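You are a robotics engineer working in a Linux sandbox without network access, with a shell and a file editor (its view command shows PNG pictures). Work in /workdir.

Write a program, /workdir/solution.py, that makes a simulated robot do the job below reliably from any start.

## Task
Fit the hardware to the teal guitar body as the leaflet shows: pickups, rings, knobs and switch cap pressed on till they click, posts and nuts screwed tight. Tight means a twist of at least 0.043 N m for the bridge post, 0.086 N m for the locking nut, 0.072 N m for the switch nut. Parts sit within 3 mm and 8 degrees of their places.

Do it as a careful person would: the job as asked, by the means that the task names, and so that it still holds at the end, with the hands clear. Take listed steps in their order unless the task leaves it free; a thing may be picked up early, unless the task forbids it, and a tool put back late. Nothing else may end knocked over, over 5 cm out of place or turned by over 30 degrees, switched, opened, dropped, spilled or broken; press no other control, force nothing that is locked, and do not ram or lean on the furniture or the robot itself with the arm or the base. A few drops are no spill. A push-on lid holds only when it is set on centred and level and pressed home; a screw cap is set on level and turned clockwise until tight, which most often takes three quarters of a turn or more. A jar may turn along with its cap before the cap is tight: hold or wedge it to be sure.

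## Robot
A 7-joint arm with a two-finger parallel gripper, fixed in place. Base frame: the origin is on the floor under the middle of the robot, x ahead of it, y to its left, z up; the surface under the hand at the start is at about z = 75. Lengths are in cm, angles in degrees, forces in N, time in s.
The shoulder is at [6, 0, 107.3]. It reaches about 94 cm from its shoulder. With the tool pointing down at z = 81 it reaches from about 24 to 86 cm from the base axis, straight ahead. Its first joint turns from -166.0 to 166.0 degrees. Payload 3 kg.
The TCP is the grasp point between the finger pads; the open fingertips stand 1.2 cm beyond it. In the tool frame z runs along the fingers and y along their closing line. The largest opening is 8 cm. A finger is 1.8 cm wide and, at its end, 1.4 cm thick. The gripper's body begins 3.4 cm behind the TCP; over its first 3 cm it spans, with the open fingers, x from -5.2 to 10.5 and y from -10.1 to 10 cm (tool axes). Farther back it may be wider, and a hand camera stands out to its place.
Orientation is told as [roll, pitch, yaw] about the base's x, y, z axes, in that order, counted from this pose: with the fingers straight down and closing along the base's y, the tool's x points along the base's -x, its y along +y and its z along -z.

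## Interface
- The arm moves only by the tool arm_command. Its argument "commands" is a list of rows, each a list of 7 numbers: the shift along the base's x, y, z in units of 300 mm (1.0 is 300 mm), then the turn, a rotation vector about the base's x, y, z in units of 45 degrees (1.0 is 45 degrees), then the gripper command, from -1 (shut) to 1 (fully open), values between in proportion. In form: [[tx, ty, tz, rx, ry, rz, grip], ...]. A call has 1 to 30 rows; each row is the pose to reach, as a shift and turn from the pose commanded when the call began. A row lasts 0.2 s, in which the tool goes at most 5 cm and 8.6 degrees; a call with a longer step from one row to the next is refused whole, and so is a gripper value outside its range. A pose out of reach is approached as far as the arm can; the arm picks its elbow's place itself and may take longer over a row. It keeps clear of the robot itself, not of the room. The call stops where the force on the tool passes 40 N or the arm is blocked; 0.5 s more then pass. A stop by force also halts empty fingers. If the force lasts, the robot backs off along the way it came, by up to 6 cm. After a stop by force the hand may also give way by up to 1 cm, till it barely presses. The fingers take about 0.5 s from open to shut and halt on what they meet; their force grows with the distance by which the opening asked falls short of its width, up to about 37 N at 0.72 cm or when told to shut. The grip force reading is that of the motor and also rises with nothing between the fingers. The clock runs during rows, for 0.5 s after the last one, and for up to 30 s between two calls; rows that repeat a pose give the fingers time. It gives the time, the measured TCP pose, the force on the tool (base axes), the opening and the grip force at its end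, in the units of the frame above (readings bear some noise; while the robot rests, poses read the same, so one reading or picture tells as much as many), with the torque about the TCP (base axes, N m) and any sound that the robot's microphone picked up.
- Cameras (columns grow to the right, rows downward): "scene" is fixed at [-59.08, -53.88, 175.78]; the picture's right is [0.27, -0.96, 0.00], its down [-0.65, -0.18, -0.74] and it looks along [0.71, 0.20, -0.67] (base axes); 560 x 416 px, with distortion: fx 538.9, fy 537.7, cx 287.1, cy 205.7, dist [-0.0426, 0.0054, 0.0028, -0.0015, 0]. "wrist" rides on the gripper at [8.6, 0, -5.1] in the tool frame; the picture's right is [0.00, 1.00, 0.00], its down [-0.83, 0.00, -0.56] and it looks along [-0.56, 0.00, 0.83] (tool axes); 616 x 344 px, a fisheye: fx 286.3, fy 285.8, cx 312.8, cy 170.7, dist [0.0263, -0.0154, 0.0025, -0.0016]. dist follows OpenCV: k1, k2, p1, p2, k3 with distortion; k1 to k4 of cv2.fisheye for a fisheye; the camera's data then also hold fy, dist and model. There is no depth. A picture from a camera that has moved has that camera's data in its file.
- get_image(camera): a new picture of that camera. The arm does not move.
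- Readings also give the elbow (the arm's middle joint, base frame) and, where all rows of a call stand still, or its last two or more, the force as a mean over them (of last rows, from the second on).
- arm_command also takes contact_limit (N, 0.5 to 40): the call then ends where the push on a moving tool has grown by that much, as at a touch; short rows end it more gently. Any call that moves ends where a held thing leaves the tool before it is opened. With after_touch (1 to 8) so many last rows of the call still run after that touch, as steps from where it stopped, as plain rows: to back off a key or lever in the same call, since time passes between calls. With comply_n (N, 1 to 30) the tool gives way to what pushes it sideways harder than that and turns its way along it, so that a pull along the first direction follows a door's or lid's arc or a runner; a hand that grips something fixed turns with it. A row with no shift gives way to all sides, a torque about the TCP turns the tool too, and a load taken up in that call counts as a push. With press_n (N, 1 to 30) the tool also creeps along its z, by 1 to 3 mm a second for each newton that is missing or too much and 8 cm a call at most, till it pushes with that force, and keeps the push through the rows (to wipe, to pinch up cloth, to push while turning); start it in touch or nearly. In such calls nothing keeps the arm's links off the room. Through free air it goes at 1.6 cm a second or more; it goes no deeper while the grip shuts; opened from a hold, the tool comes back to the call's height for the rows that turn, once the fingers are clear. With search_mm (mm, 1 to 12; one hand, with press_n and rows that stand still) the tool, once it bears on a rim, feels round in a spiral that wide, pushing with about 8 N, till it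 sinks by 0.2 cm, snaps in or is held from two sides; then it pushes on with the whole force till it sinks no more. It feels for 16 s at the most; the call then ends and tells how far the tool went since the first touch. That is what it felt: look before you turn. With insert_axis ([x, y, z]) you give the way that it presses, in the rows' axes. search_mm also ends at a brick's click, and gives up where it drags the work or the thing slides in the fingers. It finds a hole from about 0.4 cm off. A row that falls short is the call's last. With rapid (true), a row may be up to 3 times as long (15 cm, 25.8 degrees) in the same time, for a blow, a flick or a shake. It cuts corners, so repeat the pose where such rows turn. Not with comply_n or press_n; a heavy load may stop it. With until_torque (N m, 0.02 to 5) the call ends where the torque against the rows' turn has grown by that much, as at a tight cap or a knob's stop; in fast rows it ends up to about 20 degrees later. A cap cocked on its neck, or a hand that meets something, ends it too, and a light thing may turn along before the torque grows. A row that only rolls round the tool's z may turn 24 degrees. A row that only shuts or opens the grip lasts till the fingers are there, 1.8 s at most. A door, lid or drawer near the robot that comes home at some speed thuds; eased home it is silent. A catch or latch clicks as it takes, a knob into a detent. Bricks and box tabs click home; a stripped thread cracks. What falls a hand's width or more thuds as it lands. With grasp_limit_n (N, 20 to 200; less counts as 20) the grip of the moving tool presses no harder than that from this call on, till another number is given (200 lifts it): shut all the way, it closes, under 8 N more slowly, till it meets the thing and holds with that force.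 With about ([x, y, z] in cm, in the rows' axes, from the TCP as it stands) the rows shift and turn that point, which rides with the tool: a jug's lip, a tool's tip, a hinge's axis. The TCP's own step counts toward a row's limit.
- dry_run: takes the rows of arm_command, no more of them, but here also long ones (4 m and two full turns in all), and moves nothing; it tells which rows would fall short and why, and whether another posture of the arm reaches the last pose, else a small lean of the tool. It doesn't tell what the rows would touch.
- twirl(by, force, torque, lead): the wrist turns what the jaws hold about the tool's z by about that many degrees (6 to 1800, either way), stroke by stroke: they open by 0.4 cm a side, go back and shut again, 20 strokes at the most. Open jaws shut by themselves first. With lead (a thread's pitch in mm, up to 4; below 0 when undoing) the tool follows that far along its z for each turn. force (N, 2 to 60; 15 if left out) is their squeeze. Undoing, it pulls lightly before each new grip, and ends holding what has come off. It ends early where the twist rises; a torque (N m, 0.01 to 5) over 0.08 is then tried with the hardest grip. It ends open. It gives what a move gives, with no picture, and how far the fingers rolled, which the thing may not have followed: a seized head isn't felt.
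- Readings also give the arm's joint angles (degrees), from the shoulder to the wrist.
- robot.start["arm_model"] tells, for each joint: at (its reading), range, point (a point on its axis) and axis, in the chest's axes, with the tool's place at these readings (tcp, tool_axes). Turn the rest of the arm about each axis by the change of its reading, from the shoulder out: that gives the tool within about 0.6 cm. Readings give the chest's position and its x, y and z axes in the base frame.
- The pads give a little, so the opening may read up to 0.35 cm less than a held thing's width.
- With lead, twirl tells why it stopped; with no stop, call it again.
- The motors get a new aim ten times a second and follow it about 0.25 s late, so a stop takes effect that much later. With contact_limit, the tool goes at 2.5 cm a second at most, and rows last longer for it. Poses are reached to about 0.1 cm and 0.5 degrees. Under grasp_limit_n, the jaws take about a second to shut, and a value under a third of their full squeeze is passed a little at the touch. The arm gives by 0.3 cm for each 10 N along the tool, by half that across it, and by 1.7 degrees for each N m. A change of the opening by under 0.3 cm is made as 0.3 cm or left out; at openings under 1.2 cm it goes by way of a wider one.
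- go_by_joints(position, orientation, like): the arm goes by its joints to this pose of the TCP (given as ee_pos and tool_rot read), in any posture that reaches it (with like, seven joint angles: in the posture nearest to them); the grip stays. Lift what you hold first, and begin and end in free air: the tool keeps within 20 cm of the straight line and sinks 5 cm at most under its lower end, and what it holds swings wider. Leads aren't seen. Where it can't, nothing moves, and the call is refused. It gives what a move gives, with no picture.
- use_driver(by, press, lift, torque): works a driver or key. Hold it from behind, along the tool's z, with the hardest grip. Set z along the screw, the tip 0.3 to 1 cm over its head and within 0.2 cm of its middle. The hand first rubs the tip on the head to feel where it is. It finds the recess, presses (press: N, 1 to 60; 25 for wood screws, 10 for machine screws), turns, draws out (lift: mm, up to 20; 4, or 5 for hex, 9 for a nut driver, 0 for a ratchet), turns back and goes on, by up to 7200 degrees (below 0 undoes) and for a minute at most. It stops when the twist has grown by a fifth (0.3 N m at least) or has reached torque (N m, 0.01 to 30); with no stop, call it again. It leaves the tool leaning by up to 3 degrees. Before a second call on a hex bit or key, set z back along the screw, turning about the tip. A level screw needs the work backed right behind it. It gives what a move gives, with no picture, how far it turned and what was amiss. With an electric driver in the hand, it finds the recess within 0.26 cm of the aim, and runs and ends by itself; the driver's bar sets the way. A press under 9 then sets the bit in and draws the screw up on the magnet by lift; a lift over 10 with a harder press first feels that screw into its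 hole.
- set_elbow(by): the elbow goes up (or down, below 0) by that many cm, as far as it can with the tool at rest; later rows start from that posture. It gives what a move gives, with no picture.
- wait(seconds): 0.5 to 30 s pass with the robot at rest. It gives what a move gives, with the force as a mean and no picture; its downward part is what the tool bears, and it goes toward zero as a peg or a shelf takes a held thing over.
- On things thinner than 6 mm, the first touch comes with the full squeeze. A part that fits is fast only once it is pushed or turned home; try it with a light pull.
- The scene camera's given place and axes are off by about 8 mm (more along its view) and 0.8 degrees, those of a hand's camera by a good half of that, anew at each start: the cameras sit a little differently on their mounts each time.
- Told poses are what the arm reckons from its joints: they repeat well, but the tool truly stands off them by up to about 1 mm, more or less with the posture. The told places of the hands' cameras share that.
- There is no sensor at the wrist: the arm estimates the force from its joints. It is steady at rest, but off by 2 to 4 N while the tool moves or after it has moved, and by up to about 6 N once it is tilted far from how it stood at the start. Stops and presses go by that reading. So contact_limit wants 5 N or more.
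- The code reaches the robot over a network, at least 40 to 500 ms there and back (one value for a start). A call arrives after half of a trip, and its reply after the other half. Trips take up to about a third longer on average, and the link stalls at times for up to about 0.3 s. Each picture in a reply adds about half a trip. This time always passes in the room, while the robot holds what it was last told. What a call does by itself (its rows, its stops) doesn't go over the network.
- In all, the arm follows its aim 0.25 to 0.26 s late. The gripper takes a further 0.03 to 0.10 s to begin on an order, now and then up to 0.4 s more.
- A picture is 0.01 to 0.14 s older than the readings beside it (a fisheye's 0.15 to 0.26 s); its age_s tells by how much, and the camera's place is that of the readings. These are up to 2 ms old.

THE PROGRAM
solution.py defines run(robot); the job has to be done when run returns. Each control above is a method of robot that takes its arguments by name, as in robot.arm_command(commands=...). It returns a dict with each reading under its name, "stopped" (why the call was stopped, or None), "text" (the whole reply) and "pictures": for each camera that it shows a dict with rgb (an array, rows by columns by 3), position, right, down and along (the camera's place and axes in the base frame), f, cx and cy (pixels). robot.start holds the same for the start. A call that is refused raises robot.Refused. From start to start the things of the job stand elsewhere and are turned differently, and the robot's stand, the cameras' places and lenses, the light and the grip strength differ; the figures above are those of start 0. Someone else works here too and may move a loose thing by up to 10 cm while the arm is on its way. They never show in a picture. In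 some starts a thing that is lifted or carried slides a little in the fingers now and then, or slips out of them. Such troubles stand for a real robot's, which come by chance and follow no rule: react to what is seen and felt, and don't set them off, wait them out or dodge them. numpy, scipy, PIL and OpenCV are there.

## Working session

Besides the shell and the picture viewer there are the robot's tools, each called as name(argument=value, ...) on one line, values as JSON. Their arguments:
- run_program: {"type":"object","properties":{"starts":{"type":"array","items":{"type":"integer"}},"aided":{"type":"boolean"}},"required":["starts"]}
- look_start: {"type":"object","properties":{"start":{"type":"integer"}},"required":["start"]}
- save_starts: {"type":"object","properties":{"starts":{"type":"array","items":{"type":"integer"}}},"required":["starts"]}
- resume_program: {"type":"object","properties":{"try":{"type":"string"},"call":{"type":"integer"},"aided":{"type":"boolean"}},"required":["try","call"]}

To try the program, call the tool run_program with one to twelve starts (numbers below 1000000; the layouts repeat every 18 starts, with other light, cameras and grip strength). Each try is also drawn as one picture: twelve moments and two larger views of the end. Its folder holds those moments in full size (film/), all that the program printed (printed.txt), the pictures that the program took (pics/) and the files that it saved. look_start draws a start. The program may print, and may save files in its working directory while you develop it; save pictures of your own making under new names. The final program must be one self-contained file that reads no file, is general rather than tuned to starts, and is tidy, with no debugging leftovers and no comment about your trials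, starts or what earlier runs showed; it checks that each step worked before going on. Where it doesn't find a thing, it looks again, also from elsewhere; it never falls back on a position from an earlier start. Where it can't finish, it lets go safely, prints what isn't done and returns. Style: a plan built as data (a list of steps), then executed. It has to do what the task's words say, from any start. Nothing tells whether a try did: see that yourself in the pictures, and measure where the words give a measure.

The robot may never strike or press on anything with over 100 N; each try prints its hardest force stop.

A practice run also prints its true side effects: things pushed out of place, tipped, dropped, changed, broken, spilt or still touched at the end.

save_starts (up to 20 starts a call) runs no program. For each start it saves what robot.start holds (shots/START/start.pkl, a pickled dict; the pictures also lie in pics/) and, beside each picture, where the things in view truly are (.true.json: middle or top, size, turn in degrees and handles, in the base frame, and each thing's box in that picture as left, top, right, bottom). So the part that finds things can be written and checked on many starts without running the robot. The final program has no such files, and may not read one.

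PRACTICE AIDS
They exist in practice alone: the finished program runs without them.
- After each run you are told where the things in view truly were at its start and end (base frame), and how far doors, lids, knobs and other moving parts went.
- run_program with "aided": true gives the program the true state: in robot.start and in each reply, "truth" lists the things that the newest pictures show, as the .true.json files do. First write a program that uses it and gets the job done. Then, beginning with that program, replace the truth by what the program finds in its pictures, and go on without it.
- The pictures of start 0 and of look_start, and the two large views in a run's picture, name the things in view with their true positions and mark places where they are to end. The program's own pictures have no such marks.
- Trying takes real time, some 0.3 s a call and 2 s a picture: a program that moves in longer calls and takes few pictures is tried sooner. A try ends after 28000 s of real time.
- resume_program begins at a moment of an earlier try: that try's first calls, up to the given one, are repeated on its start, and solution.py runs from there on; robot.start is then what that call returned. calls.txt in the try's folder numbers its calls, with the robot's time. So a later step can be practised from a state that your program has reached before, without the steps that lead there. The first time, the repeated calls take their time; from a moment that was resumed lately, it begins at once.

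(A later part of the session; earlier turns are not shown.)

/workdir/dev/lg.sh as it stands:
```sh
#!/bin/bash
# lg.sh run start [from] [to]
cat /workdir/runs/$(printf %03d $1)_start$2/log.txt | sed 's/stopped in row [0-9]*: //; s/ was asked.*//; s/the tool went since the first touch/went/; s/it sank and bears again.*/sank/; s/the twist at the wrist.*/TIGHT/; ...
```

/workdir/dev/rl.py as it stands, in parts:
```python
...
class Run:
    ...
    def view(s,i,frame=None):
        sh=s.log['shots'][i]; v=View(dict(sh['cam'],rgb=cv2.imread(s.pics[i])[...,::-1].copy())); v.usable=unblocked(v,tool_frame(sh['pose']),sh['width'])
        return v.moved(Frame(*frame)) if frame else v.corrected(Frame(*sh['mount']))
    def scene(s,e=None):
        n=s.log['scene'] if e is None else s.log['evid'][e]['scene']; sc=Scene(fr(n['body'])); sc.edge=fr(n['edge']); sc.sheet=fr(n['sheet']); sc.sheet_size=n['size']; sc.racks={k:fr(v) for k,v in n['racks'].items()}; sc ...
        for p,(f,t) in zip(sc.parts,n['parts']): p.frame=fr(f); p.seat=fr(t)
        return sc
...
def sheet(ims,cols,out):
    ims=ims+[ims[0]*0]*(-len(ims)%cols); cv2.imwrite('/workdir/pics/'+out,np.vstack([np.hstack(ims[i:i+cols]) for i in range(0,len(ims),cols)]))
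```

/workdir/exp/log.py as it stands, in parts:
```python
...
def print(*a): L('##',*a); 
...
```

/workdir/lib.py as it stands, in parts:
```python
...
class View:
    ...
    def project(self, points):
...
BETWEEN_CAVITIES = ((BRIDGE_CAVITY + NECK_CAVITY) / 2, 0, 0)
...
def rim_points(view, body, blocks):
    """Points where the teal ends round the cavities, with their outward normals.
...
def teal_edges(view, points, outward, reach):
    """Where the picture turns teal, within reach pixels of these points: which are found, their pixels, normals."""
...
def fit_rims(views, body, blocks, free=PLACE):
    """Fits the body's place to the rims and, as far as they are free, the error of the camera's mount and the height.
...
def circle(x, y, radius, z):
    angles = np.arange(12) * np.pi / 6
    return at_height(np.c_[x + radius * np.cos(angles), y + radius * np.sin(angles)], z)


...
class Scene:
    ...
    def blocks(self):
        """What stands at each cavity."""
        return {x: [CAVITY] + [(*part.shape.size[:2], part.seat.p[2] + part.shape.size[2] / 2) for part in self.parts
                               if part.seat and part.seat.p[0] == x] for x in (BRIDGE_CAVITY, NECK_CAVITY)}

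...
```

run_program(starts=[36,37,38,39,40,41,42,43,44,45,46,47], aided=true)

```text
start 36: the program ran to its end; ended at 2211 s after 886 calls; force stops 1, the hardest at 40 N; side effects: axe knob is still touched; picture: runs/022_start36/film.png
truly, at the start (base frame, cm): teal guitar body middle [39.0, -21.2, 78.2], turned -135.0 degrees; tailpiece middle [16.7, -59.1, 76.7], turned -172.0 degrees; bridge middle [19.5, -52.0, 76.8], turned -129.0 degrees; switch plate middle [60.5, 11.0, 77.2], turned -135.0 degrees; bridge post middle [15.0, -43.2, 77.1], turned 142.0 degrees; bridge post middle [25.5, -48.1, 77.1], turned 58.0 degrees; locking nut middle [2.2, -40.3, 76.7], turned 19.0 degrees; locking nut middle [6.5, -36.8, 76.7], turned -35.0 degrees; chrome pickup middle [68.8, -13.5, 77.1], turned -169.0 degrees; black pickup middle [75.0, -6.8, 77.2], turned -121.0 degrees; pickup ring middle [56.2, -0.3, 76.5], turned -16.0 degrees; pickup ring middle [70.2, 8.0, 76.3], turned -56.0 degrees; switch nut middle [66.1, 14.0, 75.4], turned 113.0 degrees; switch cap middle [68.5, -4.4, 76.7], turned -46.0 degrees; control knob middle [19.1, -41.0, 76.8], turned -28.0 degrees; control knob middle [3.5, -45.9, 76.8], turned -157.0 degrees
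truly, at the end (base frame, cm): teal guitar body middle [38.9, -20.9, 78.2], turned -136.0 degrees; tailpiece middle [31.9, -27.6, 80.1], turned -136.0 degrees; bridge middle [35.4, -24.4, 80.9], turned -136.0 degrees; switch plate middle [54.8, -17.3, 79.3], turned 169.0 degrees; bridge post middle [38.0, -27.0, 80.3], turned -179.0 degrees; bridge post middle [32.8, -21.7, 80.3], turned 89.0 degrees; locking nut middle [34.8, -30.6, 81.3], turned 50.0 degrees; locking nut middle [29.1, -24.7, 81.3], turned -8.0 degrees; chrome pickup middle [45.9, -14.2, 79.3], turned -135.0 degrees; black pickup middle [38.8, -21.0, 79.3], turned -136.0 degrees; pickup ring middle [45.9, -14.2, 79.6], turned -135.0 degrees; pickup ring middle [38.8, -21.0, 79.6], turned -137.0 degrees; switch nut middle [54.7, -17.3, 79.7], turned 24.0 degrees; switch cap middle [54.7, -17.3, 81.5], turned -98.0 degrees; control knob middle [23.6, -21.3, 80.1], turned -1.0 degrees; control knob middle [27.7, -18.1, 80.1], turned -121.0 degrees
15 fitted, 30 troubles; ## Stopped, since the hand did not get there: None. Not done: knob. END cpu 107 real 2796

start 37: the program ran to its end; ended at 2106 s after 725 calls; force stops 0; side effects: none; picture: runs/022_start37/film.png
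truly, at the start (base frame, cm): teal guitar body middle [62.6, 7.5, 78.2], turned -90.0 degrees; tailpiece middle [75.7, -33.4, 76.7], turned -82.0 degrees; bridge middle [69.7, -29.5, 76.8], turned -91.0 degrees; switch plate middle [55.1, 46.0, 77.2], turned -87.0 degrees; bridge post middle [69.8, -19.5, 75.9], turned -144.0 degrees; bridge post middle [76.3, -22.4, 77.1], turned 0.0 degrees; locking nut middle [59.9, -17.0, 75.6], turned 53.0 degrees; locking nut middle [53.1, -29.1, 76.7], turned 69.0 degrees; chrome pickup middle [73.3, 38.3, 77.2], turned -87.0 degrees; black pickup middle [77.3, 47.5, 77.2], turned -32.0 degrees; pickup ring middle [60.3, 41.3, 76.5], turned 126.0 degrees; pickup ring middle [54.8, 50.2, 76.4], turned 78.0 degrees; switch nut middle [54.1, 33.4, 76.5], turned -16.0 degrees; switch cap middle [73.9, 30.9, 75.5], turned -144.0 degrees; control knob middle [49.7, -20.8, 76.8], turned -70.0 degrees; control knob middle [59.4, -26.1, 76.8], turned 50.0 degrees
truly, at the end (base frame, cm): teal guitar body middle [62.6, 7.2, 78.2], turned -91.0 degrees; tailpiece middle [62.6, -2.5, 80.1], turned -91.0 degrees; bridge middle [62.6, 2.3, 80.9], turned -91.0 degrees; switch plate middle [71.3, 20.9, 79.3], turned -132.0 degrees; bridge post middle [58.9, 2.4, 80.3], turned -138.0 degrees; bridge post middle [66.3, 2.3, 80.3], turned 20.0 degrees; locking nut middle [58.4, -2.4, 81.3], turned 90.0 degrees; locking nut middle [66.6, -2.6, 81.3], turned 88.0 degrees; chrome pickup middle [62.8, 16.9, 79.3], turned -91.0 degrees; black pickup middle [62.7, 7.1, 79.3], turned -91.0 degrees; pickup ring middle [62.8, 16.9, 79.6], turned 89.0 degrees; pickup ring middle [62.7, 7.1, 79.6], turned 89.0 degrees; switch nut middle [71.3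, 21.0, 79.7], turned -45.0 degrees; switch cap middle [71.3, 21.0, 81.5], turned 104.0 degrees; control knob middle [52.1, -4.0, 80.1], turned -46.0 degrees; control knob middle [54.9, -8.6, 80.1], turned 75.0 degrees
16 fitted, 1 troubles; END cpu 105 real 2768

start 38: the program ran to its end; ended at 5821 s after 2775 calls; force stops 0; side effects: none; picture: runs/022_start38/film.png
truly, at the start (base frame, cm): teal guitar body middle [31.8, 42.5, 78.2], turned -45.0 degrees; tailpiece middle [64.0, 18.9, 76.7], turned 146.0 degrees; bridge middle [62.1, 24.2, 76.8], turned -45.0 degrees; switch plate middle [-0.2, 64.1, 77.2], turned -44.0 degrees; bridge post middle [51.7, 19.9, 77.1], turned -58.0 degrees; bridge post middle [71.3, 26.8, 75.7], turned 144.0 degrees; locking nut middle [44.7, 17.4, 76.7], turned -75.0 degrees; locking nut middle [46.1, 5.7, 75.6], turned 152.0 degrees; chrome pickup middle [22.7, 70.6, 77.2], turned -143.0 degrees; black pickup middle [13.8, 62.1, 77.2], turned -118.0 degrees; pickup ring middle [-5.8, 62.4, 76.1], turned 30.0 degrees; pickup ring middle [1.9, 72.6, 76.3], turned -78.0 degrees; switch nut middle [3.5, 50.9, 75.3], turned 6.0 degrees; switch cap middle [11.8, 78.2, 76.7], turned 32.0 degrees; control knob middle [47.0, 23.1, 76.3], turned -124.0 degrees; control knob middle [56.4, 9.8, 76.8], turned -54.0 degrees
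truly, at the end (base frame, cm): teal guitar body middle [31.9, 42.4, 78.2], turned -45.0 degrees; tailpiece middle [64.2, 19.0, 76.7], turned 146.0 degrees; bridge middle [62.4, 24.4, 76.8], turned -45.0 degrees; switch plate middle [-0.2, 64.1, 77.2], turned -44.0 degrees; bridge post middle [38.0, 41.6, 80.3], turned -32.0 degrees; bridge post middle [71.3, 26.8, 75.7], turned 144.0 degrees; locking nut middle [44.9, 17.4, 76.7], turned -75.0 degrees; locking nut middle [49.8, 14.7, 77.0], turned 19.0 degrees; chrome pickup middle [22.7, 70.6, 77.2], turned -143.0 degrees; black pickup middle [13.8, 62.1, 77.2], turned -118.0 degrees; pickup ring middle [-5.8, 62.4, 76.1], turned 30.0 degrees; pickup ring middle [1.9, 72.6, 76.3], turned -78.0 degrees; switch nut middle [3.5, 50.9, 75.3], turned 6.0 degrees; switch cap middle [11.8, 78.2, 76.7], turned 32.0 degrees; control knob middle [47.1, 23.1, 76.3], turned -123.0 degrees; control knob middle [56.6, 9.9, 76.8], turned -54.0 degrees
1 fitted, 7 troubles; ## Stopped, since the bridge post is nowhere to be seen. Not done: bridge post, tailpiece, locking nut, lockin END cpu 833 real 6302

start 39: the program ran to its end; ended at 2479 s after 939 calls; force stops 0; side effects: none; picture: runs/022_start39/film.png
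truly, at the start (base frame, cm): teal guitar body middle [57.6, 12.5, 78.2], turned -90.0 degrees; tailpiece middle [66.0, -26.4, 76.7], turned -90.0 degrees; bridge middle [51.4, -31.0, 75.6], turned -24.0 degrees; switch plate middle [47.8, 48.8, 77.2], turned -81.0 degrees; bridge post middle [69.4, -20.2, 77.1], turned -133.0 degrees; bridge post middle [46.7, -13.5, 77.1], turned 168.0 degrees; locking nut middle [59.6, -23.2, 76.7], turned 89.0 degrees; locking nut middle [44.7, -17.1, 76.7], turned 14.0 degrees; chrome pickup middle [68.9, 42.7, 77.2], turned -108.0 degrees; black pickup middle [67.6, 54.5, 77.2], turned 154.0 degrees; pickup ring middle [57.2, 41.6, 76.5], turned -81.0 degrees; pickup ring middle [53.4, 51.3, 76.5], turned 159.0 degrees; switch nut middle [45.4, 51.0, 76.5], turned -107.0 degrees; switch cap middle [61.1, 55.9, 75.5], turned 78.0 degrees; control knob middle [71.9, -30.3, 76.3], turned 159.0 degrees; control knob middle [53.9, -14.8, 76.8], turned -145.0 degrees
truly, at the end (base frame, cm): teal guitar body middle [57.4, 12.6, 78.2], turned -90.0 degrees; tailpiece middle [57.4, 2.9, 80.1], turned -90.0 degrees; bridge middle [57.4, 7.6, 80.9], turned 90.0 degrees; switch plate middle [65.9, 26.5, 79.3], turned -132.0 degrees; bridge post middle [53.7, 7.7, 80.3], turned -103.0 degrees; bridge post middle [61.1, 7.7, 80.3], turned -170.0 degrees; locking nut middle [53.3, 2.9, 81.3], turned 97.0 degrees; locking nut middle [61.5, 2.9, 81.3], turned 25.0 degrees; chrome pickup middle [57.5, 22.3, 79.3], turned -91.0 degrees; black pickup middle [57.4, 12.5, 79.3], turned 90.0 degrees; pickup ring middle [57.4, 12.5, 79.6], turned -89.0 degrees; pickup ring middle [57.5, 22.3, 79.6], turned 90.0 degrees; switch nut middle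 [65.9, 26.5, 79.7], turned 152.0 degrees; switch cap middle [65.9, 26.5, 81.5], turned -135.0 degrees; control knob middle [47.0, 1.3, 80.1], turned -105.0 degrees; control knob middle [47.6, 6.5, 80.1], turned -129.0 degrees
16 fitted, 2 troubles; END cpu 127 real 3127

start 40: the program ran to its end; ended at 2492 s after 952 calls; force stops 2, the hardest at 40 N; side effects: none; picture: runs/022_start40/film.png
truly, at the start (base frame, cm): teal guitar body middle [52.6, 7.5, 78.2], turned -90.0 degrees; tailpiece middle [50.5, -35.1, 76.6], turned 4.0 degrees; bridge middle [53.9, -18.9, 76.8], turned -120.0 degrees; switch plate middle [44.0, 45.9, 77.2], turned -96.0 degrees; bridge post middle [38.7, -22.4, 76.0], turned -2.0 degrees; bridge post middle [39.0, -29.2, 76.0], turned 58.0 degrees; locking nut middle [45.8, -32.9, 76.7], turned 87.0 degrees; locking nut middle [70.7, -22.4, 75.6], turned 51.0 degrees; chrome pickup middle [61.2, 33.9, 77.2], turned 25.0 degrees; black pickup middle [57.7, 47.0, 77.2], turned -147.0 degrees; pickup ring middle [51.2, 36.4, 76.5], turned -96.0 degrees; pickup ring middle [45.5, 46.6, 76.5], turned 102.0 degrees; switch nut middle [36.2, 46.0, 75.4], turned 88.0 degrees; switch cap middle [41.1, 32.9, 75.5], turned -88.0 degrees; control knob middle [61.9, -22.8, 76.8], turned 11.0 degrees; control knob middle [57.1, -35.5, 76.2], turned 4.0 degrees
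truly, at the end (base frame, cm): teal guitar body middle [52.2, 7.8, 78.2], turned -90.0 degrees; tailpiece middle [52.2, -1.9, 80.1], turned -90.0 degrees; bridge middle [52.3, 2.9, 80.9], turned -90.0 degrees; switch plate middle [60.7, 21.7, 79.3], turned -135.0 degrees; bridge post middle [48.6, 2.9, 80.3], turned 36.0 degrees; bridge post middle [56.0, 2.8, 80.3], turned 104.0 degrees; locking nut middle [56.3, -2.0, 81.3], turned 111.0 degrees; locking nut middle [48.1, -1.9, 81.3], turned 120.0 degrees; chrome pickup middle [52.3, 17.5, 79.3], turned -90.0 degrees; black pickup middle [52.3, 7.7, 79.3], turned 90.0 degrees; pickup ring middle [52.3, 17.5, 79.6], turned -90.0 degrees; pickup ring middle [52.3, 7.7, 79.6], turned 89.0 degrees; switch nut middle [60.7, 21.6, 79.7], turned 74.0 degrees; switch cap middle [60.7, 21.6, 81.5], turned -162.0 degrees; control knob middle [42.5, 1.7, 80.1], turned -13.0 degrees; control knob middle [41.8, -3.5, 80.1], turned -105.0 degrees
16 fitted, 6 troubles; END cpu 132 real 3159

start 41: the program ran to its end; ended at 2261 s after 763 calls; force stops 4, the hardest at 40 N; side effects: none; picture: runs/022_start41/film.png
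truly, at the start (base frame, cm): teal guitar body middle [42.6, 12.5, 78.2], turned -90.0 degrees; tailpiece middle [31.2, -18.3, 76.7], turned -31.0 degrees; bridge middle [51.0, -21.8, 76.8], turned -90.0 degrees; switch plate middle [34.9, 50.3, 77.2], turned -89.0 degrees; bridge post middle [57.4, -15.6, 77.1], turned -113.0 degrees; bridge post middle [46.8, -28.3, 77.1], turned -157.0 degrees; locking nut middle [41.1, -28.7, 76.7], turned 101.0 degrees; locking nut middle [39.2, -11.5, 75.6], turned 56.0 degrees; chrome pickup middle [54.0, 40.0, 77.2], turned 125.0 degrees; black pickup middle [54.7, 53.4, 77.2], turned 103.0 degrees; pickup ring middle [44.5, 39.8, 76.5], turned -178.0 degrees; pickup ring middle [40.3, 53.5, 76.5], turned -10.0 degrees; switch nut middle [33.5, 40.8, 76.5], turned 151.0 degrees; switch cap middle [33.6, 55.3, 75.5], turned 89.0 degrees; control knob middle [53.6, -25.1, 76.8], turned 98.0 degrees; control knob middle [51.2, -17.8, 76.8], turned 50.0 degrees
truly, at the end (base frame, cm): teal guitar body middle [41.7, 12.7, 78.2], turned -91.0 degrees; tailpiece middle [41.5, 3.0, 80.1], turned 89.0 degrees; bridge middle [41.7, 7.7, 80.9], turned -91.0 degrees; switch plate middle [50.5, 26.3, 79.3], turned -151.0 degrees; bridge post middle [38.0, 7.8, 80.3], turned -102.0 degrees; bridge post middle [45.4, 7.7, 80.3], turned -75.0 degrees; locking nut middle [45.6, 2.9, 81.3], turned 123.0 degrees; locking nut middle [37.5, 3.0, 81.3], turned 110.0 degrees; chrome pickup middle [42.0, 22.3, 79.3], turned 89.0 degrees; black pickup middle [41.8, 12.5, 79.3], turned 88.0 degrees; pickup ring middle [42.0, 22.3, 79.6], turned 89.0 degrees; pickup ring middle [41.8, 12.5, 79.6], turned -91.0 degrees; switch nut middle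 [50.5, 26.4, 79.7], turned 134.0 degrees; switch cap middle [50.5, 26.4, 81.5], turned -84.0 degrees; control knob middle [31.1, 1.6, 80.1], turned 125.0 degrees; control knob middle [31.8, 6.8, 80.1], turned 24.0 degrees
16 fitted, 1 troubles; END cpu 98 real 2889

start 42: the program ran to its end; ended at 3275 s after 1551 calls; force stops 0; side effects: none; picture: runs/022_start42/film.png
truly, at the start (base frame, cm): teal guitar body middle [38.9, 42.5, 78.2], turned -45.0 degrees; tailpiece middle [80.0, 23.2, 76.7], turned 134.0 degrees; bridge middle [71.1, 24.9, 76.8], turned -48.0 degrees; switch plate middle [7.3, 65.8, 77.2], turned -48.0 degrees; bridge post middle [59.4, 26.2, 77.1], turned -14.0 degrees; bridge post middle [62.5, 7.3, 77.1], turned 97.0 degrees; locking nut middle [71.2, 29.5, 76.7], turned -66.0 degrees; locking nut middle [67.5, 33.2, 76.7], turned -89.0 degrees; chrome pickup middle [29.6, 72.1, 77.2], turned 77.0 degrees; black pickup middle [19.5, 81.4, 77.2], turned 38.0 degrees; pickup ring middle [20.8, 64.8, 76.5], turned 76.0 degrees; pickup ring middle [8.8, 73.1, 76.3], turned -70.0 degrees; switch nut middle [11.9, 61.9, 76.5], turned 65.0 degrees; switch cap middle [6.3, 59.6, 76.7], turned 39.0 degrees; control knob middle [64.0, 18.6, 76.8], turned -127.0 degrees; control knob middle [56.4, 9.8, 76.8], turned -38.0 degrees
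truly, at the end (base frame, cm): teal guitar body middle [38.8, 42.3, 78.2], turned -46.0 degrees; tailpiece middle [45.6, 35.4, 80.1], turned 134.0 degrees; bridge middle [42.3, 38.8, 80.9], turned -45.0 degrees; bridge post middle [39.6, 36.2, 80.3], turned 6.0 degrees; locking nut middle [42.7, 32.5, 81.3], turned 2.0 degrees; pickup ring middle [38.9, 42.2, 79.6], turned -45.0 degrees; control knob middle [39.3, 27.0, 80.1], turned -101.0 degrees; control knob middle [36.1, 31.1, 80.1], turned -3.0 degrees; control knob middle [59.7, 19.3, 76.8], turned 64.0 degrees; hardware rack middle [65.0, 20.5, 76.0], turned -48.0 degrees; leaflet middle [57.4, 61.3, 88.3], turned -47.0 degrees
15 fitted, 22 troubles; ## Stopped, since the body's cavities did not show plainly. Not done: knob. END cpu 122 real 4356

start 43: the program ran to its end; ended at 2208 s after 835 calls; force stops 0; side effects: none; picture: runs/022_start43/film.png
truly, at the start (base frame, cm): teal guitar body middle [52.6, 12.5, 78.2], turned -90.0 degrees; tailpiece middle [63.8, -26.1, 76.7], turned -91.0 degrees; bridge middle [68.2, -16.8, 76.8], turned -177.0 degrees; switch plate middle [44.2, 48.1, 77.2], turned -86.0 degrees; bridge post middle [51.8, -15.0, 77.1], turned 75.0 degrees; bridge post middle [40.4, -16.8, 75.7], turned -50.0 degrees; locking nut middle [38.6, -29.5, 75.6], turned 113.0 degrees; locking nut middle [44.7, -12.9, 76.7], turned 179.0 degrees; chrome pickup middle [68.0, 40.4, 77.1], turned 144.0 degrees; black pickup middle [62.8, 54.7, 76.7], turned 96.0 degrees; pickup ring middle [52.9, 40.0, 76.5], turned -86.0 degrees; pickup ring middle [52.3, 48.3, 76.5], turned -86.0 degrees; switch nut middle [39.2, 49.0, 76.5], turned -22.0 degrees;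 switch cap middle [40.3, 40.2, 76.7], turned 49.0 degrees; control knob middle [58.8, -13.2, 76.8], turned -133.0 degrees; control knob middle [50.1, -24.5, 76.8], turned 83.0 degrees
truly, at the end (base frame, cm): teal guitar body middle [52.3, 13.0, 78.2], turned -91.0 degrees; tailpiece middle [52.2, 3.3, 80.1], turned -91.0 degrees; bridge middle [52.3, 8.1, 80.9], turned 90.0 degrees; switch plate middle [60.9, 26.8, 79.3], turned -138.0 degrees; bridge post middle [56.0, 8.0, 80.3], turned 110.0 degrees; bridge post middle [48.6, 8.1, 80.3], turned 40.0 degrees; locking nut middle [48.1, 3.3, 81.3], turned 142.0 degrees; locking nut middle [56.3, 3.2, 81.3], turned -179.0 degrees; chrome pickup middle [52.5, 22.7, 79.3], turned -90.0 degrees; black pickup middle [52.3, 12.9, 79.3], turned -91.0 degrees; pickup ring middle [52.3, 12.9, 79.6], turned -90.0 degrees; pickup ring middle [52.5, 22.7, 79.6], turned -91.0 degrees; switch nut middle [60.9, 26.8, 79.7], turned -74.0 degrees; switch cap middle [60.9, 26.8, 81.5], turned 135.0 degrees; control knob middle [41.8, 1.8, 80.1], turned -120.0 degrees; control knob middle [42.5, 7.0, 80.1], turned 110.0 degrees
16 fitted, 0 troubles; END cpu 104 real 2894

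start 44: the program ran to its end; ended at 2906 s after 1265 calls; force stops 0; side effects: none; picture: runs/022_start44/film.png
truly, at the start (base frame, cm): teal guitar body middle [42.6, -2.5, 78.2], turned -90.0 degrees; tailpiece middle [57.8, -45.2, 75.5], turned 111.0 degrees; bridge middle [34.8, -36.8, 76.8], turned -112.0 degrees; switch plate middle [31.7, 35.3, 77.2], turned -79.0 degrees; bridge post middle [44.3, -32.1, 77.1], turned 155.0 degrees; bridge post middle [40.1, -28.3, 77.1], turned -20.0 degrees; locking nut middle [32.3, -45.5, 75.6], turned 66.0 degrees; locking nut middle [45.9, -26.4, 75.8], turned -178.0 degrees; chrome pickup middle [56.2, 31.1, 77.1], turned 163.0 degrees; black pickup middle [49.1, 38.5, 77.2], turned -79.0 degrees; pickup ring middle [41.3, 28.4, 76.5], turned -79.0 degrees; pickup ring middle [39.7, 36.6, 76.5], turned -79.0 degrees; switch nut middle [28.9, 31.7, 76.5], turned -112.0 degrees; switch cap middle [48.1, 29.4, 76.7], turned 16.0 degrees; control knob middle [44.8, -44.0, 76.8], turned 56.0 degrees; control knob middle [49.2, -33.0, 76.8], turned 171.0 degrees
truly, at the end (base frame, cm): teal guitar body middle [42.2, -2.3, 78.2], turned -90.0 degrees; tailpiece middle [42.2, -12.0, 80.1], turned 89.0 degrees; bridge middle [42.3, -7.2, 80.9], turned -90.0 degrees; switch plate middle [50.8, 11.5, 79.3], turned -128.0 degrees; bridge post middle [46.0, -7.2, 80.3], turned -161.0 degrees; bridge post middle [38.6, -7.2, 80.3], turned 8.0 degrees; locking nut middle [46.3, -12.0, 81.3], turned 144.0 degrees; locking nut middle [38.1, -12.0, 81.3], turned -88.0 degrees; chrome pickup middle [42.3, 7.4, 79.3], turned 90.0 degrees; black pickup middle [42.3, -2.4, 79.3], turned -91.0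 degrees; pickup ring middle [42.3, 7.4, 79.6], turned -89.0 degrees; pickup ring middle [42.3, -2.4, 79.6], turned -91.0 degrees; switch nut middle [50.8, 11.5, 79.7], turned -168.0 degrees; switch cap middle [50.8, 11.5, 81.5], turned -105.0 degrees; control knob middle [31.8, -13.5, 80.1], turned 106.0 degrees; control knob middle [32.5, -8.4, 80.1], turned -153.0 degrees
16 fitted, 7 troubles; END cpu 107 real 4068

start 45: the program ran to its end; ended at 3180 s after 1348 calls; force stops 2, the hardest at 40 N; side effects: none; picture: runs/022_start45/film.png
truly, at the start (base frame, cm): teal guitar body middle [47.6, 7.5, 78.2], turned -90.0 degrees; tailpiece middle [59.4, -33.8, 76.7], turned -17.0 degrees; bridge middle [53.5, -23.8, 76.8], turned 57.0 degrees; switch plate middle [41.0, 45.6, 77.2], turned -94.0 degrees; bridge post middle [48.6, -35.3, 76.0], turned 162.0 degrees; bridge post middle [43.4, -20.5, 77.1], turned -56.0 degrees; locking nut middle [40.6, -35.1, 75.6], turned -128.0 degrees; locking nut middle [53.5, -14.9, 75.6], turned -83.0 degrees; chrome pickup middle [61.8, 34.0, 77.2], turned 168.0 degrees; black pickup middle [58.6, 44.2, 77.2], turned -94.0 degrees; pickup ring middle [42.4, 35.3, 76.5], turned 116.0 degrees; pickup ring middle [52.2, 34.4, 76.5], turned -4.0 degrees; switch nut middle [57.6, 49.5, 75.9], turned -6.0 degrees; switch cap middle [33.5, 42.7, 75.5], turned -105.0 degrees; control knob middle [37.1, -16.9, 76.3], turned -109.0 degrees; control knob middle [41.5, -29.3, 76.8], turned -58.0 degrees
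truly, at the end (base frame, cm): teal guitar body middle [47.3, 7.6, 78.2], turned -91.0 degrees; tailpiece middle [47.2, -2.1, 80.1], turned 89.0 degrees; bridge middle [47.2, 2.6, 80.9], turned 89.0 degrees; switch plate middle [55.9, 21.3, 79.3], turned -136.0 degrees; bridge post middle [43.5, 2.7, 80.3], turned -163.0 degrees; bridge post middle [50.9, 2.6, 80.3], turned -18.0 degrees; locking nut middle [43.1, -2.1, 81.3], turned 128.0 degrees; locking nut middle [51.3, -2.2, 81.3], turned 36.0 degrees; chrome pickup middle [47.5, 17.2, 79.3], turned 89.0 degrees; black pickup middle [47.3, 7.4, 79.3], turned -91.0 degrees; pickup ring middle [47.3, 7.4, 79.6], turned 89.0 degrees; pickup ring middle [47.5, 17.2, 79.6], turned -91.0 degrees; switch nut middle [55.9, 21.3, 79.7], turned 16.0 degrees; switch cap middle [55.9, 21.3, 81.5], turned 132.0 degrees; control knob middle [36.8, -3.6, 80.1], turned -106.0 degrees; control knob middle [37.4, 1.6, 80.1], turned -15.0 degrees
16 fitted, 10 troubles; END cpu 150 real 4202

start 46: the program ran to its end; ended at 2571 s after 1037 calls; force stops 1, the hardest at 40 N; side effects: none; picture: runs/022_start46/film.png
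truly, at the start (base frame, cm): teal guitar body middle [47.6, 12.5, 78.2], turned -90.0 degrees; tailpiece middle [47.7, -11.2, 75.5], turned 92.0 degrees; bridge middle [40.3, -29.7, 76.7], turned 151.0 degrees; switch plate middle [45.9, 52.0, 77.2], turned -100.0 degrees; bridge post middle [63.5, -13.2, 76.0], turned -46.0 degrees; bridge post middle [33.4, -16.1, 76.0], turned 130.0 degrees; locking nut middle [56.0, -15.9, 76.7], turned 10.0 degrees; locking nut middle [38.8, -15.2, 76.7], turned -106.0 degrees; chrome pickup middle [39.6, 54.8, 76.8], turned -10.0 degrees; black pickup middle [63.5, 53.4, 77.0], turned 108.0 degrees; pickup ring middle [62.4, 41.3, 76.5], turned -100.0 degrees; pickup ring middle [52.6, 54.4, 76.5], turned -170.0 degrees; switch nut middle [48.6, 39.1, 76.5], turned -1.0 degrees; switch cap middle [39.5, 43.8, 76.7], turned 119.0 degrees; control knob middle [40.7, -22.4, 76.8], turned -5.0 degrees; control knob middle [58.4, -30.2, 76.3], turned -108.0 degrees
truly, at the end (base frame, cm): teal guitar body middle [47.2, 13.2, 78.2], turned -91.0 degrees; tailpiece middle [47.0, 3.5, 80.1], turned 89.0 degrees; bridge middle [47.1, 8.2, 80.9], turned -91.0 degrees; switch plate middle [55.9, 26.8, 79.3], turned -153.0 degrees; bridge post middle [43.4, 8.3, 80.3], turned 160.0 degrees; locking nut middle [51.1, 3.3, 81.3], turned 4.0 degrees; locking nut middle [42.9, 3.5, 81.3], turned -97.0 degrees; chrome pickup middle [47.5, 22.8, 79.3], turned -91.0 degrees; black pickup middle [47.2, 13.0, 79.3], turned 89.0 degrees; pickup ring middle [47.5, 22.8, 79.6], turned -91.0 degrees; pickup ring middle [47.2, 13.0, 79.6], turned 89.0 degrees; switch nut middle [56.0, 26.8, 79.7], turned -48.0 degrees; switch cap middle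 [56.0, 26.8, 81.5], turned 105.0 degrees; control knob middle [37.3, 7.3, 80.1], turned 25.0 degrees; control knob middle [39.3, -2.6, 80.1], turned -17.0 degrees; control knob middle [36.6, 2.1, 80.1], turned -135.0 degrees
16 fitted, 4 troubles; END cpu 162 real 3292

start 47: the program ran to its end; ended at 1753 s after 762 calls; force stops 0; side effects: none; picture: runs/022_start47/film.png
truly, at the start (base frame, cm): teal guitar body middle [46.0, -28.3, 78.2], turned -135.0 degrees; tailpiece middle [24.5, -61.8, 76.7], turned -135.0 degrees; bridge middle [35.9, -50.5, 75.6], turned -108.0 degrees; switch plate middle [69.2, 7.0, 77.2], turned -126.0 degrees; bridge post middle [8.3, -48.1, 77.1], turned 87.0 degrees; bridge post middle [24.4, -43.5, 77.1], turned 124.0 degrees; locking nut middle [25.2, -68.2, 75.6], turned -81.0 degrees; locking nut middle [14.9, -53.8, 76.7], turned 81.0 degrees; chrome pickup middle [81.5, -13.2, 77.2], turned 29.0 degrees; black pickup middle [59.7, 4.9, 77.0], turned 67.0 degrees; pickup ring middle [73.8, -8.7, 76.5], turned -49.0 degrees; pickup ring middle [73.6, 2.4, 76.5], turned -127.0 degrees; switch nut middle [65.8, -7.2, 75.9], turned -47.0 degrees; switch cap middle [65.9, 10.5, 76.7], turned 154.0 degrees; control knob middle [20.6, -50.2, 76.8], turned 19.0 degrees; control knob middle [19.9, -41.9, 76.8], turned -58.0 degrees
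truly, at the end (base frame, cm): teal guitar body middle [45.9, -28.1, 78.2], turned -135.0 degrees; tailpiece middle [39.1, -35.0, 80.1], turned -135.0 degrees; bridge middle [42.5, -31.6, 80.9], turned 45.0 degrees; switch plate middle [69.2, 7.0, 77.2], turned -126.0 degrees; locking nut middle [36.2, -32.1, 81.3], turned -9.0 degrees; locking nut middle [41.9, -37.9, 81.3], turned 100.0 degrees; chrome pickup middle [52.9, -21.4, 79.3], turned 44.0 degrees; black pickup middle [45.9, -28.3, 79.3], turned 45.0 degrees; pickup ring middle [52.9, -21.4, 79.6], turned -135.0 degrees; pickup ring middle [75.8, -3.2, 76.5], turned -93.0 degrees; switch nut middle [65.8, -7.2, 75.9], turned -47.0 degrees; switch cap middle [65.9, 10.5, 76.7], turned 154.0 degrees; control knob middle [20.6, -50.2, 76.8], turned 19.0 degrees; control knob middle [19.9, -41.9, 76.8], turned -58.0 degrees; control knob middle [12.3, -44.0, 76.8], turned -13.0 degrees; pickup rack middle [73.4, -1.7, 76.3], turned -126.0 degrees
9 fitted, 7 troubles; ## Stopped, since the body's cavities did not show plainly. Not done: pickup ring, switch plate, switch nut, s END cpu 90 real 2337
```

```bash
cd /workdir && for s in 36 37 38 39 40 41 42 43 44 45 46 47; do echo "== $s"; grep "##\|FIT" runs/022_start$s/log.txt | awk '/FIT/{f=$3" "$4} /trouble/{$2="";$3=""; print $1, f, ":", substr($0,length($1)+2,60)}' | awk '{k=$0; sub(/^[0-9]+ /,"",k); if(k==p){n++} else {if(p!="")print t,p,(n>1?"x"n:""); p=k;n=1;t=$1}} END{if(p!="")print t,p,(n>1?"x"n:"")}'; done
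```

```text
== 36
1301 pickup ring :   the body's cavities did not show plainly 
1920 knob (-5.0, :   the knob was not between the fingers as expected 
2124 knob (-14.8, :   the hand did not get there: None x28
== 37
1138 black pickup :   the black pickup was not between the fingers as expected 
== 38
1932 bridge post :   the bridge post was not between the fingers as expected 
2809 bridge post :   the bridge post is nowhere to be seen 
4654 bridge post :   the bridge post was not between the fingers as expected 
4817 bridge post :   the bridge post is nowhere to be seen x4
== 39
1352 pickup ring :   the body's cavities did not show plainly x2
== 40
1298 black pickup :   stopped in row 6: the held thing left the tool; the comman 
1529 switch plate :   stopped in row 3: the force on the tool passed its limit a 
1581 switch plate :   stopped in row 1: the force on the tool passed its limit a 
1900 switch cap :   the fingers cannot get at the switch cap x3
== 41
150 bridge post :   the part does not sit in the jaws as it should 
== 42
1203 pickup ring :   the body's cavities did not show plainly 
1210 pickup ring :   the held thing left the tool; the commanded pose is now th 
1277 pickup ring :   the body's cavities did not show plainly x2
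1654 switch nut :   the body's cavities did not show plainly x5
1943 switch nut :   the held thing left the tool; the commanded pose is now th 
2015 switch nut :   the body's cavities did not show plainly 
2363 switch cap :   the body's cavities did not show plainly x3
2621 knob (-5.0, :   the body's cavities did not show plainly 
2859 knob (-14.8, :   the body's cavities did not show plainly x7
== 43
== 44
1094 locking nut :   the locking nut did not go in x2
1972 pickup ring :   the body's cavities did not show plainly 
2590 knob (-10.2, :   the body's cavities did not show plainly x2
2764 knob (-14.8, :   the body's cavities did not show plainly x2
== 45
708 locking nut :   the jaws are shut, and hold nothing x2
955 locking nut :   the locking nut was not between the fingers as expected 
1045 locking nut :   the held thing left the tool; the commanded pose is now th 
1741 black pickup :   the black pickup did not go in 
1964 switch plate :   the body's cavities did not show plainly 
2245 switch nut :   the body's cavities did not show plainly x2
2794 knob (-5.0, :   the body's cavities did not show plainly 
3095 knob (-14.8, :   the body's cavities did not show plainly 
== 46
1084 locking nut :   the force on the tool passed its limit at 40 N (the readin 
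1159 locking nut :   the locking nut is nowhere to be seen x3
== 47
1337 pickup ring :   the body's cavities did not show plainly x7
```

```bash
cd /workdir && cat src/50_body.py src/20_camera.py; for s in 36 39 42 44 45 47 37 43; do echo == $s $(grep " track " runs/022_start$s/log.txt | sed 's/.* n \([0-9]*\).*/\1/' | tr '\n' ' '); done
```

```text
# ---------------------------------------------------------------- the body, and the hand's camera checked against it

TABLE_ABOUT = 75.0
BODY_THICKNESS = 4.2
BODY_OUTLINE = np.array([
    (-18.6, -9.6), (-19.4, -7.5), (-19.4, -4.8), (-18.8, -3.0), (-17.8, -1.3), (-17.6, 0.2), (-17.8, 2.2), (-19.0, 4.2),
    (-19.2, 7.2), (-18.7, 8.7), (-17.4, 10.6), (-14.5, 13.2), (-12.4, 14.1), (-10.3, 14.5), (-5.3, 14.0), (-2.8, 13.2),
    (4.6, 9.7), (6.8, 9.5), (8.2, 9.7), (11.6, 10.9), (14.2, 11.2), (17.7, 11.0), (18.8, 10.4), (18.8, 9.7), (17.3, 7.5),
    (16.8, 6.2), (16.8, 5.0), (17.7, 3.1), (20.0, 3.0), (20.1, -3.0), (21.7, -6.5), (21.8, -8.0), (21.4, -9.4),
    (18.7, -11.6), (16.2, -12.4), (13.5, -12.4), (10.4, -11.6), (6.8, -9.9), (4.8, -9.8), (2.6, -10.4), (-2.4, -13.1),
    (-4.4, -13.8), (-7.2, -14.3), (-10.6, -14.4), (-13.4, -13.9), (-15.7, -12.9), (-17.0, -11.8)])
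BRIDGE_CAVITY, NECK_CAVITY = 1.0, 10.8
CAVITY = (4.09, 7.3, 0.0)
BETWEEN_CAVITIES = ((BRIDGE_CAVITY + NECK_CAVITY) / 2, 0, 0)


def tealness(rgb):
    rgb = rgb.astype(np.float32)
    return (rgb[..., 1] + rgb[..., 2] - 2 * rgb[..., 0]) / (rgb.sum(-1) + 13)


def body_template(yaw, cell):
    """Positive where the body's top is teal, negative in its cavities and round it."""
    size = int(54 / cell) | 1
    corners = np.array([(-1, -1), (1, -1), (1, 1), (-1, 1)]) / 2
    holes = [corners * CAVITY[:2] + (x, 0) for x in (BRIDGE_CAVITY, NECK_CAVITY)] + [corners * (5, 5.7) + (17.1, 0)]
    image = np.zeros((size, size), np.float32)
    shapes = [(BODY_OUTLINE * 1.15, -0.7), (BODY_OUTLINE, 1)] + [(hole, -2) for hole in holes]
    for outline, value in shapes:
        cv2.fillPoly(image, [np.rint(outline @ turn(Z, yaw)[:2, :2].T / cell + size // 2).astype(np.int32)], value)
    return image / np.maximum(image, 0).sum()


def find_body(views, near=None):
    """The body's frame to about a centimetre, and the share of its top that shows there."""
    z = TABLE_ABOUT + BODY_THICKNESS
    if near is None:
        cell, xs, ys, yaws = 1.0, np.arange(-30, 125), np.arange(-110, 110), np.arange(0, 360, 5)
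    else:
        cell, yaws = 0.25, near.yaw + np.arange(-8, 8.1)
        xs, ys = (np.arange(-33, 33, cell) + middle for middle in near.p[:2])
    points = np.stack(np.broadcast_arrays(xs[None], ys[:, None], z), -1)
    teal = np.max([sample((tealness(view.rgb) > 0.2) * view.usable, view.project(points)) for view in views], 0)
    best = (-1, None)
    for yaw in yaws:
        template = body_template(yaw, cell)
        _, share, _, (column, row) = cv2.minMaxLoc(cv2.matchTemplate(teal, template, cv2.TM_CCORR))
        if share > best[0]:
            best = share, level_frame(*points[row + len(template) // 2, column + len(template) // 2], yaw)
    return best[1], best[0]


def rim_points(view, body, blocks):
    """Points where the teal ends round the cavities, with their outward normals.

    blocks holds for each cavity's x the boxes (width, length, height) that stand there.
    """
    spots = np.array([(side, t) for side in (-1, 1) for t in np.linspace(-0.83, 0.83, 14)] +
                     [(t, side) for side in (-1, 1) for t in np.linspace(-0.7, 0.7, 8)])
    outward = np.c_[np.trunc(spots), np.zeros(len(spots))]
    eye = body.local(view.frame.p)
    points = []
    for x, boxes in blocks.items():
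        edges = np.array([np.c_[spots * (w / 2, l / 2) + (x, 0), np.full(len(spots), z)]
                          for w, l, h in boxes for z in (0, h)])
        on_top = eye + (edges - eye) * eye[2] / (eye[2] - edges[..., 2:])
        points.append(edges[(on_top * outward).sum(-1).argmax(0), np.arange(len(spots))])
    return np.vstack(points), np.tile(outward, (len(blocks), 1))


def teal_edges(view, points, outward, reach):
    """Where the picture turns teal, within reach pixels of these points: which are found, their pixels, normals."""
    pixels = view.project(points)
    along = unit(view.project(points + 0.05 * np.cross(outward, Z)) - pixels)
    normal = along[:, ::-1] * [-1, 1]
    normal *= np.sign(((view.project(points + 0.05 * outward) - pixels) * normal).sum(1, keepdims=True))
    offsets = np.arange(-reach - 3, reach + 3.1, 0.5)
    across = pixels[:, None] + normal[:, None] * offsets[:, None]
    image = view.rgb.astype(np.float32)
    colours = np.mean([sample(image, across + along[:, None] * k) for k in range(-2, 3)], 0)
    teal = tealness(colours)
    rise = teal[:, 8:] - teal[:, :-8]
    found = (rise.max(1) > 0.35) & (sample(view.usable, across).min(1) > 0.99)
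    index, rows = rise.argmax(1) + 4, np.arange(len(points))[:, None]
    for _ in range(2):
        found &= (index >= 6) & (index < len(offsets) - 6)
        index = np.clip(index, 6, len(offsets) - 7)
        window = colours[rows, index[:, None] + np.arange(-6, 7)]
        inner, step = window[:, :2].mean(1), window[:, -2:].mean(1) - window[:, :2].mean(1)
        share = np.einsum("nkc,nc->nk", window[:, 2:-2] - inner[:, None], step) / ((step ** 2).sum(1)[:, None] + 1)
        edge = offsets[index] + (4.5 - share.sum(1)) / 2
        index = np.rint((edge - offsets[0]) * 2).astype(int)
    return found, pixels + normal * edge[:, None], normal


PLACE, PLACE_AND_MOUNT, ALL_UNKNOWNS = 3, 9, 10


def fit_rims(views, body, blocks, free=PLACE):
    """Fits the body's place to the rims and, as far as they are free, the error of the camera's mount and the height.

    Gives the body's frame, the mount's error and how many rim points agree.
    """
    state = np.r_[body.p[:2], body.yaw, np.zeros(6), body.p[2]]

    def unpack(values):
        x, y, yaw, *mount, z = np.r_[values, state[free:]]
        return level_frame(x, y, z, yaw), Frame(mount[:3], Rotation.from_rotvec(mount[3:], True).as_matrix())

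    def errors(values):
        frame, mount_error = unpack(values)
        return np.concatenate([((view.corrected(mount_error).project(frame(points)) - pixels) * normals).sum(1)
                               for view, (points, pixels, normals) in zip(views, matches)])

    for reach in (14, 12, 8, 4, 3, 3):
        frame, mount_error = unpack(state[:free])
        matches = []
        for view in views:
            camera = view.corrected(mount_error)
            seen = find_body([camera], frame)[0] if free == ALL_UNKNOWNS and reach == 14 else frame
            points, outward = rim_points(camera, seen, blocks)
            found, pixels, normals = teal_edges(camera, seen(points), outward @ seen.R.T, reach)
            matches.append((points[found], pixels[found], normals[found]))
        if sum(len(points) for points, _, _ in matches) < 20:
            return body, Frame(), 0
        state[:free] = least_squares(errors, state[:free], loss="cauchy", f_scale=reach / 8).x
    return *unpack(state[:free]), int((np.abs(errors(state[:free])) < 0.6).sum())


# ---------------------------------------------------------------- cameras

class View:
    """A picture with its camera. The frame's axes are the picture's right, down and along."""

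    def __init__(self, data):
        u, _, v = np.linalg.svd(np.array([data["right"], data["down"], data["along"]], float).T)
        self.frame = Frame(data["position"], u @ v)
        self.focal = np.array([data["f"], data.get("fy", data["f"])])
        self.centre = np.array([data["cx"], data["cy"]])
        self.dist = np.array(data.get("dist", np.zeros(5)), float)
        self.fisheye = data.get("model") == "fisheye"
        self.rgb = data["rgb"]
        self.usable = np.ones(self.rgb.shape[:2], np.float32)

    def moved(self, frame):
        view = copy.copy(self)
        view.frame = frame
        return view

    def corrected(self, mount_error):
        return self.moved(self.frame @ mount_error)

    def project(self, points):
        q, k = self.frame.local(points), self.dist
        if self.fisheye:
            r = np.hypot(q[..., 0], q[..., 1]) + 1e-12
            t = np.minimum(np.arctan2(r, q[..., 2]), 1.6)
            s = t * t
            scale = t * (1 + s * (k[0] + s * (k[1] + s * (k[2] + s * k[3])))) / r
            return q[..., :2] * scale[..., None] * self.focal + self.centre
        x, y = q[..., 0] / q[..., 2], q[..., 1] / q[..., 2]
        s = x * x + y * y
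        gain = 1 + s * (k[0] + s * (k[1] + s * k[4]))
        bent = [x * gain + 2 * k[2] * x * y + k[3] * (s + 2 * x * x),
                y * gain + 2 * k[3] * x * y + k[2] * (s + 2 * y * y)]
        return np.stack(bent, -1) * self.focal + self.centre


def sample(image, pixels):
    """The image's values at these pixels, zero outside it."""
    flat = np.asarray(pixels, np.float32).reshape(-1, 2)
    padded = np.pad(flat, ((0, -len(flat) % 1024), (0, 0))).reshape(-1, 1024, 2)
    values = cv2.remap(image, padded, None, cv2.INTER_LINEAR)
    return values.reshape(-1, *image.shape[2:])[:len(flat)].reshape(*pixels.shape[:-1], *image.shape[2:])


def unblocked(view, tool, opening, load=None):
    """The part of a picture of the hand's camera that shows neither the fingers, their load nor the lens's dark rim."""
    height, width = view.usable.shape
    columns, rows = np.meshgrid(np.arange(width), np.arange(height))
    mask = (np.hypot(columns - view.centre[0], rows - view.centre[1]) < 1.03 * view.focal[0]).astype(np.float32)
    for side in (1, -1):
        for low, high, thick in ((-1.0, 1.2, 1.6), (-3.6, -0.8, 3.0)):
            corners = tool(grid((-1.2, 1.2), side * (opening / 2 + np.array([-0.2, thick])), (low, high)))
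            cv2.fillConvexPoly(mask, cv2.convexHull(view.project(corners).astype(np.int32)), 0)
    if load is not None:
        corners = tool(load[::5, None] + grid(*[(-0.3, 0.3)] * 3)).reshape(-1, 3)
        cv2.fillConvexPoly(mask, cv2.convexHull(view.project(corners).astype(np.int32)), 0)
    return mask
== 36 87 88 85 88 88 87 83 61 40 41 38 40 43 41 50
== 39 87 88 88 88 88 84 85 52 41 38 43 36 43 39 46 37
== 42 85 79 86 80 87 72 80 55 40 37 37 37 36 38 37
== 44 85 87 81 87 85 87 85 82 86 84 81 58 36 36 36 39 36 36 38 36
== 45 86 86 85 86 86 85 86 86 87 80 65 65 57 42 44 38 37 36 42 37 37
== 47 57 38 52 56 39 65 51 69 51
== 37 88 71 88 82 82 84 83 58 37 37 45 44 42 39 44 38
== 43 87 87 84 86 87 88 80 65 41 39 46 43 43 38 40 36
```

```bash
cd /workdir && dev/lg.sh 22 47 1100 1420 | grep -v "touch True\|settle\|calibr\|width" | head -30; cat > dev/t5.py <<'E'
from rl import *
def last_track(run,start,k=-1):
    R=Run(run,start); sc=R.scene()
    idx=[i for i,s in enumerate(R.log['shots']) if abs(s['pose'][2]-sc.body.p[2]-9)<.6 and np.abs(s['pose'][3:5]).max()<1.5 and np.linalg.norm(s['pose'][:2]-sc.body(BETWEEN_CAVITIES)[:2])<5]
    return R,sc,idx
if __name__=='__main__':
    ims=[]
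    for st in (47,42):
        R,sc,idx=last_track(22,st); v=R.view(idx[-1]); b,_,n=fit_rims([v],sc.body,sc.blocks()); print(n)
        P,o=rim_points(v,b,sc.blocks()); f,px,nm=teal_edges(v,b(P),o@b.R.T,3); pr=v.project(b(P)); e=((pr-px)*nm).sum(1)
        im=cv2.resize(v.rgb[...,::-1],None,fx=3,fy=3,interpolation=cv2.INTER_CUBIC); im=np.clip(im*1.5,0,255).astype(np.uint8)
        for p,q,ff,ee in zip(pr,px,f,e):
            cv2.circle(im,tuple(((p+.5)*3).astype(int)),2,(0,255,0) if ff and abs(ee)<.6 else (0,255,255) if ff else (0,0,255),-1)
        ims.append(im[:,450:1400])
        print(np.where(f,e,9).round(1))
    sheet(ims,2,'q1.png')
E
cd dev; OMP_NUM_THREADS=1 python3 t5.py
```

```text
 1107 close e12 chrome pickup at [ 36.9 -14.2 -1.9] r76 tilt 0 TRUE tilt 0 err [ 0.1 -0.1 0.1] q 0.86
 1107 grasp pitch 0 roll 0 w 3.8 open 5.2 part in tool [0. 0. 1.45]
 1128 track [ 0.03 -0.04] 0.08 yaw -90 n 51 held true-est [ 0.06 -0.02 -0.06] tilt 0
 1138 #363 press_n=6,comply_n=2,insert_axis=[0, 0, -1] [10.81 0.04 1.98] F [-3. 0. 3.] w 3.74 
 1142 entered h -0.89 off [-0.02 0.07]
 1145 #366 contact_limit=22 [10.75 0.01 1.48] F [-2. -0. -1.] w 3.74 heard: snap TOUCH
 1148 ## fitted: chrome pickup
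 1148 FIT black pickup (1.0, 0) call 368 cpu 69
 1170 close e14 black pickup at [34.1 13.8 -2.1] r54 tilt 16 TRUE tilt 15 err [ 0.2 -0.1 0.1] q 0.95
 1170 grasp pitch -0 roll -5 w 3.8 open 5.2 part in tool [ 0. -0. 1.33]
 1185 set down at [24.1 7.5 -1.8] r51 pitch 16 tilt 0
 1210 close e15 black pickup at [23.9 7.9 -3.1] r51 tilt 0 TRUE tilt 0 err [ 0.1 -0. 0. ] q 0.88
 1210 grasp pitch 0 roll 0 w 3.8 open 5.2 part in tool [0. 0. 1.45]
 1229 track [-0.07 0.02] -0.11 yaw -90 n 69 held true-est [0.11 0.08 0.01] tilt 0
 1238 entered h -0.86 off [ 0.03 -0.04]
 1241 #419 contact_limit=22 [1.02 0.02 1.6 ] F [ 0. -0. -4.] w 3.74 heard: snap TOUCH
 1244 ## fitted: black pickup
 1244 FIT pickup ring (10.8, 0) call 421 cpu 78
 1255 close e16 pickup ring at [34.7 -5.5 -2.6] r68 tilt 0 TRUE tilt 0 err [0.1 0. 0.1] q 0.75
 1255 grasp pitch 0 roll 0 w 4.6 open 6.0 part in tool [0. 0. 1.1]
 1273 track [ 0.09 -0.02] 0.31 yaw -90 n 51 held true-est [ 0.05 -0.01 0.01] tilt 0
 1285 entered h 0.08 off [-0.07 -0.06]
 1288 #448 contact_limit=22 [10.74 -0.01 1.43] F [-4. -1. -1.] w 4.51 heard: snap TOUCH
 1291 ## fitted: pickup ring
 1291 FIT pickup ring (1.0, 0) call 450 cpu 79
 1302 close e17 pickup ring at [42.3 2.2 -2.6] r67 tilt 180 TRUE tilt 0 err [ 0.1 -0.1 0.1] q 0.81
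 1302 grasp pitch 0 roll 0 w 4.6 open 6.0 part in tool [0. 0. 1.1]
 1337 ## trouble: the body's cavities did not show plainly
 1342 set down at [40.2 -3.8 -0.9] r70 pitch 10 tilt 170
 1358 FIT pickup ring (1.0, 0) call 495 cpu 81
31
[-0.  -1.5 -1.4 -1.4 -1.9 -1.5 -1.6 -1.7 -1.6 -2.   9.   9.   9.   9.   9.   2.3  9.   2.2  1.8  1.9  1.7  1.8  1.7  1.6  1.7  1.5  1.4  1.6  9.   9.   9.   9.   9.   9.   9.   9.   0.1  9.   9.
  9.   9.   9.   9.   9.   9.   9.   0.5 -0.   0.2  0.4  0.4 -0.2 -0.   0.2  0.1 -0.  -0.2 -0.1  0.2 -0.3 -1.1  0.  -0.4 -0.4 -1.8 -2.3 -0.9 -1.1 -1.6 -0.6 -0.3 -0.9  9.   9.   9.   9.   9.   9.
  0.1  0.  -0.2 -0.3 -0.3 -0.2  0.2  0.5  0.6  0.5]
22
[ 0.4 -0.5 -0.9 -0.7 -0.7 -1.3 -0.5 -0.4 -0.4 -0.7 -0.7 -0.4 -0.4  9.   9.   9.   9.   9.   9.   1.   1.4  1.2  1.6  2.   2.1  1.9  2.7  2.7  9.   9.   9.   9.   9.   9.   9.   9.   9.   9.   9.
  9.   9.   9.   9.   9.   9.   9.   9.   9.   9.   9.   0.   0.6  0.9  0.9  9.   0.7  0.2 -0.1  0.  -0.3 -0.  -0.9 -0.7 -0.6 -1.6 -1.  -0.9 -0.9 -0.9 -1.4 -0.4 -0.9  9.   9.   9.   0.9  1.   1.3
  1.4  1.3  0.3 -0.1 -0.   0.4  0.4 -0.3  0.1 -0. ]
```

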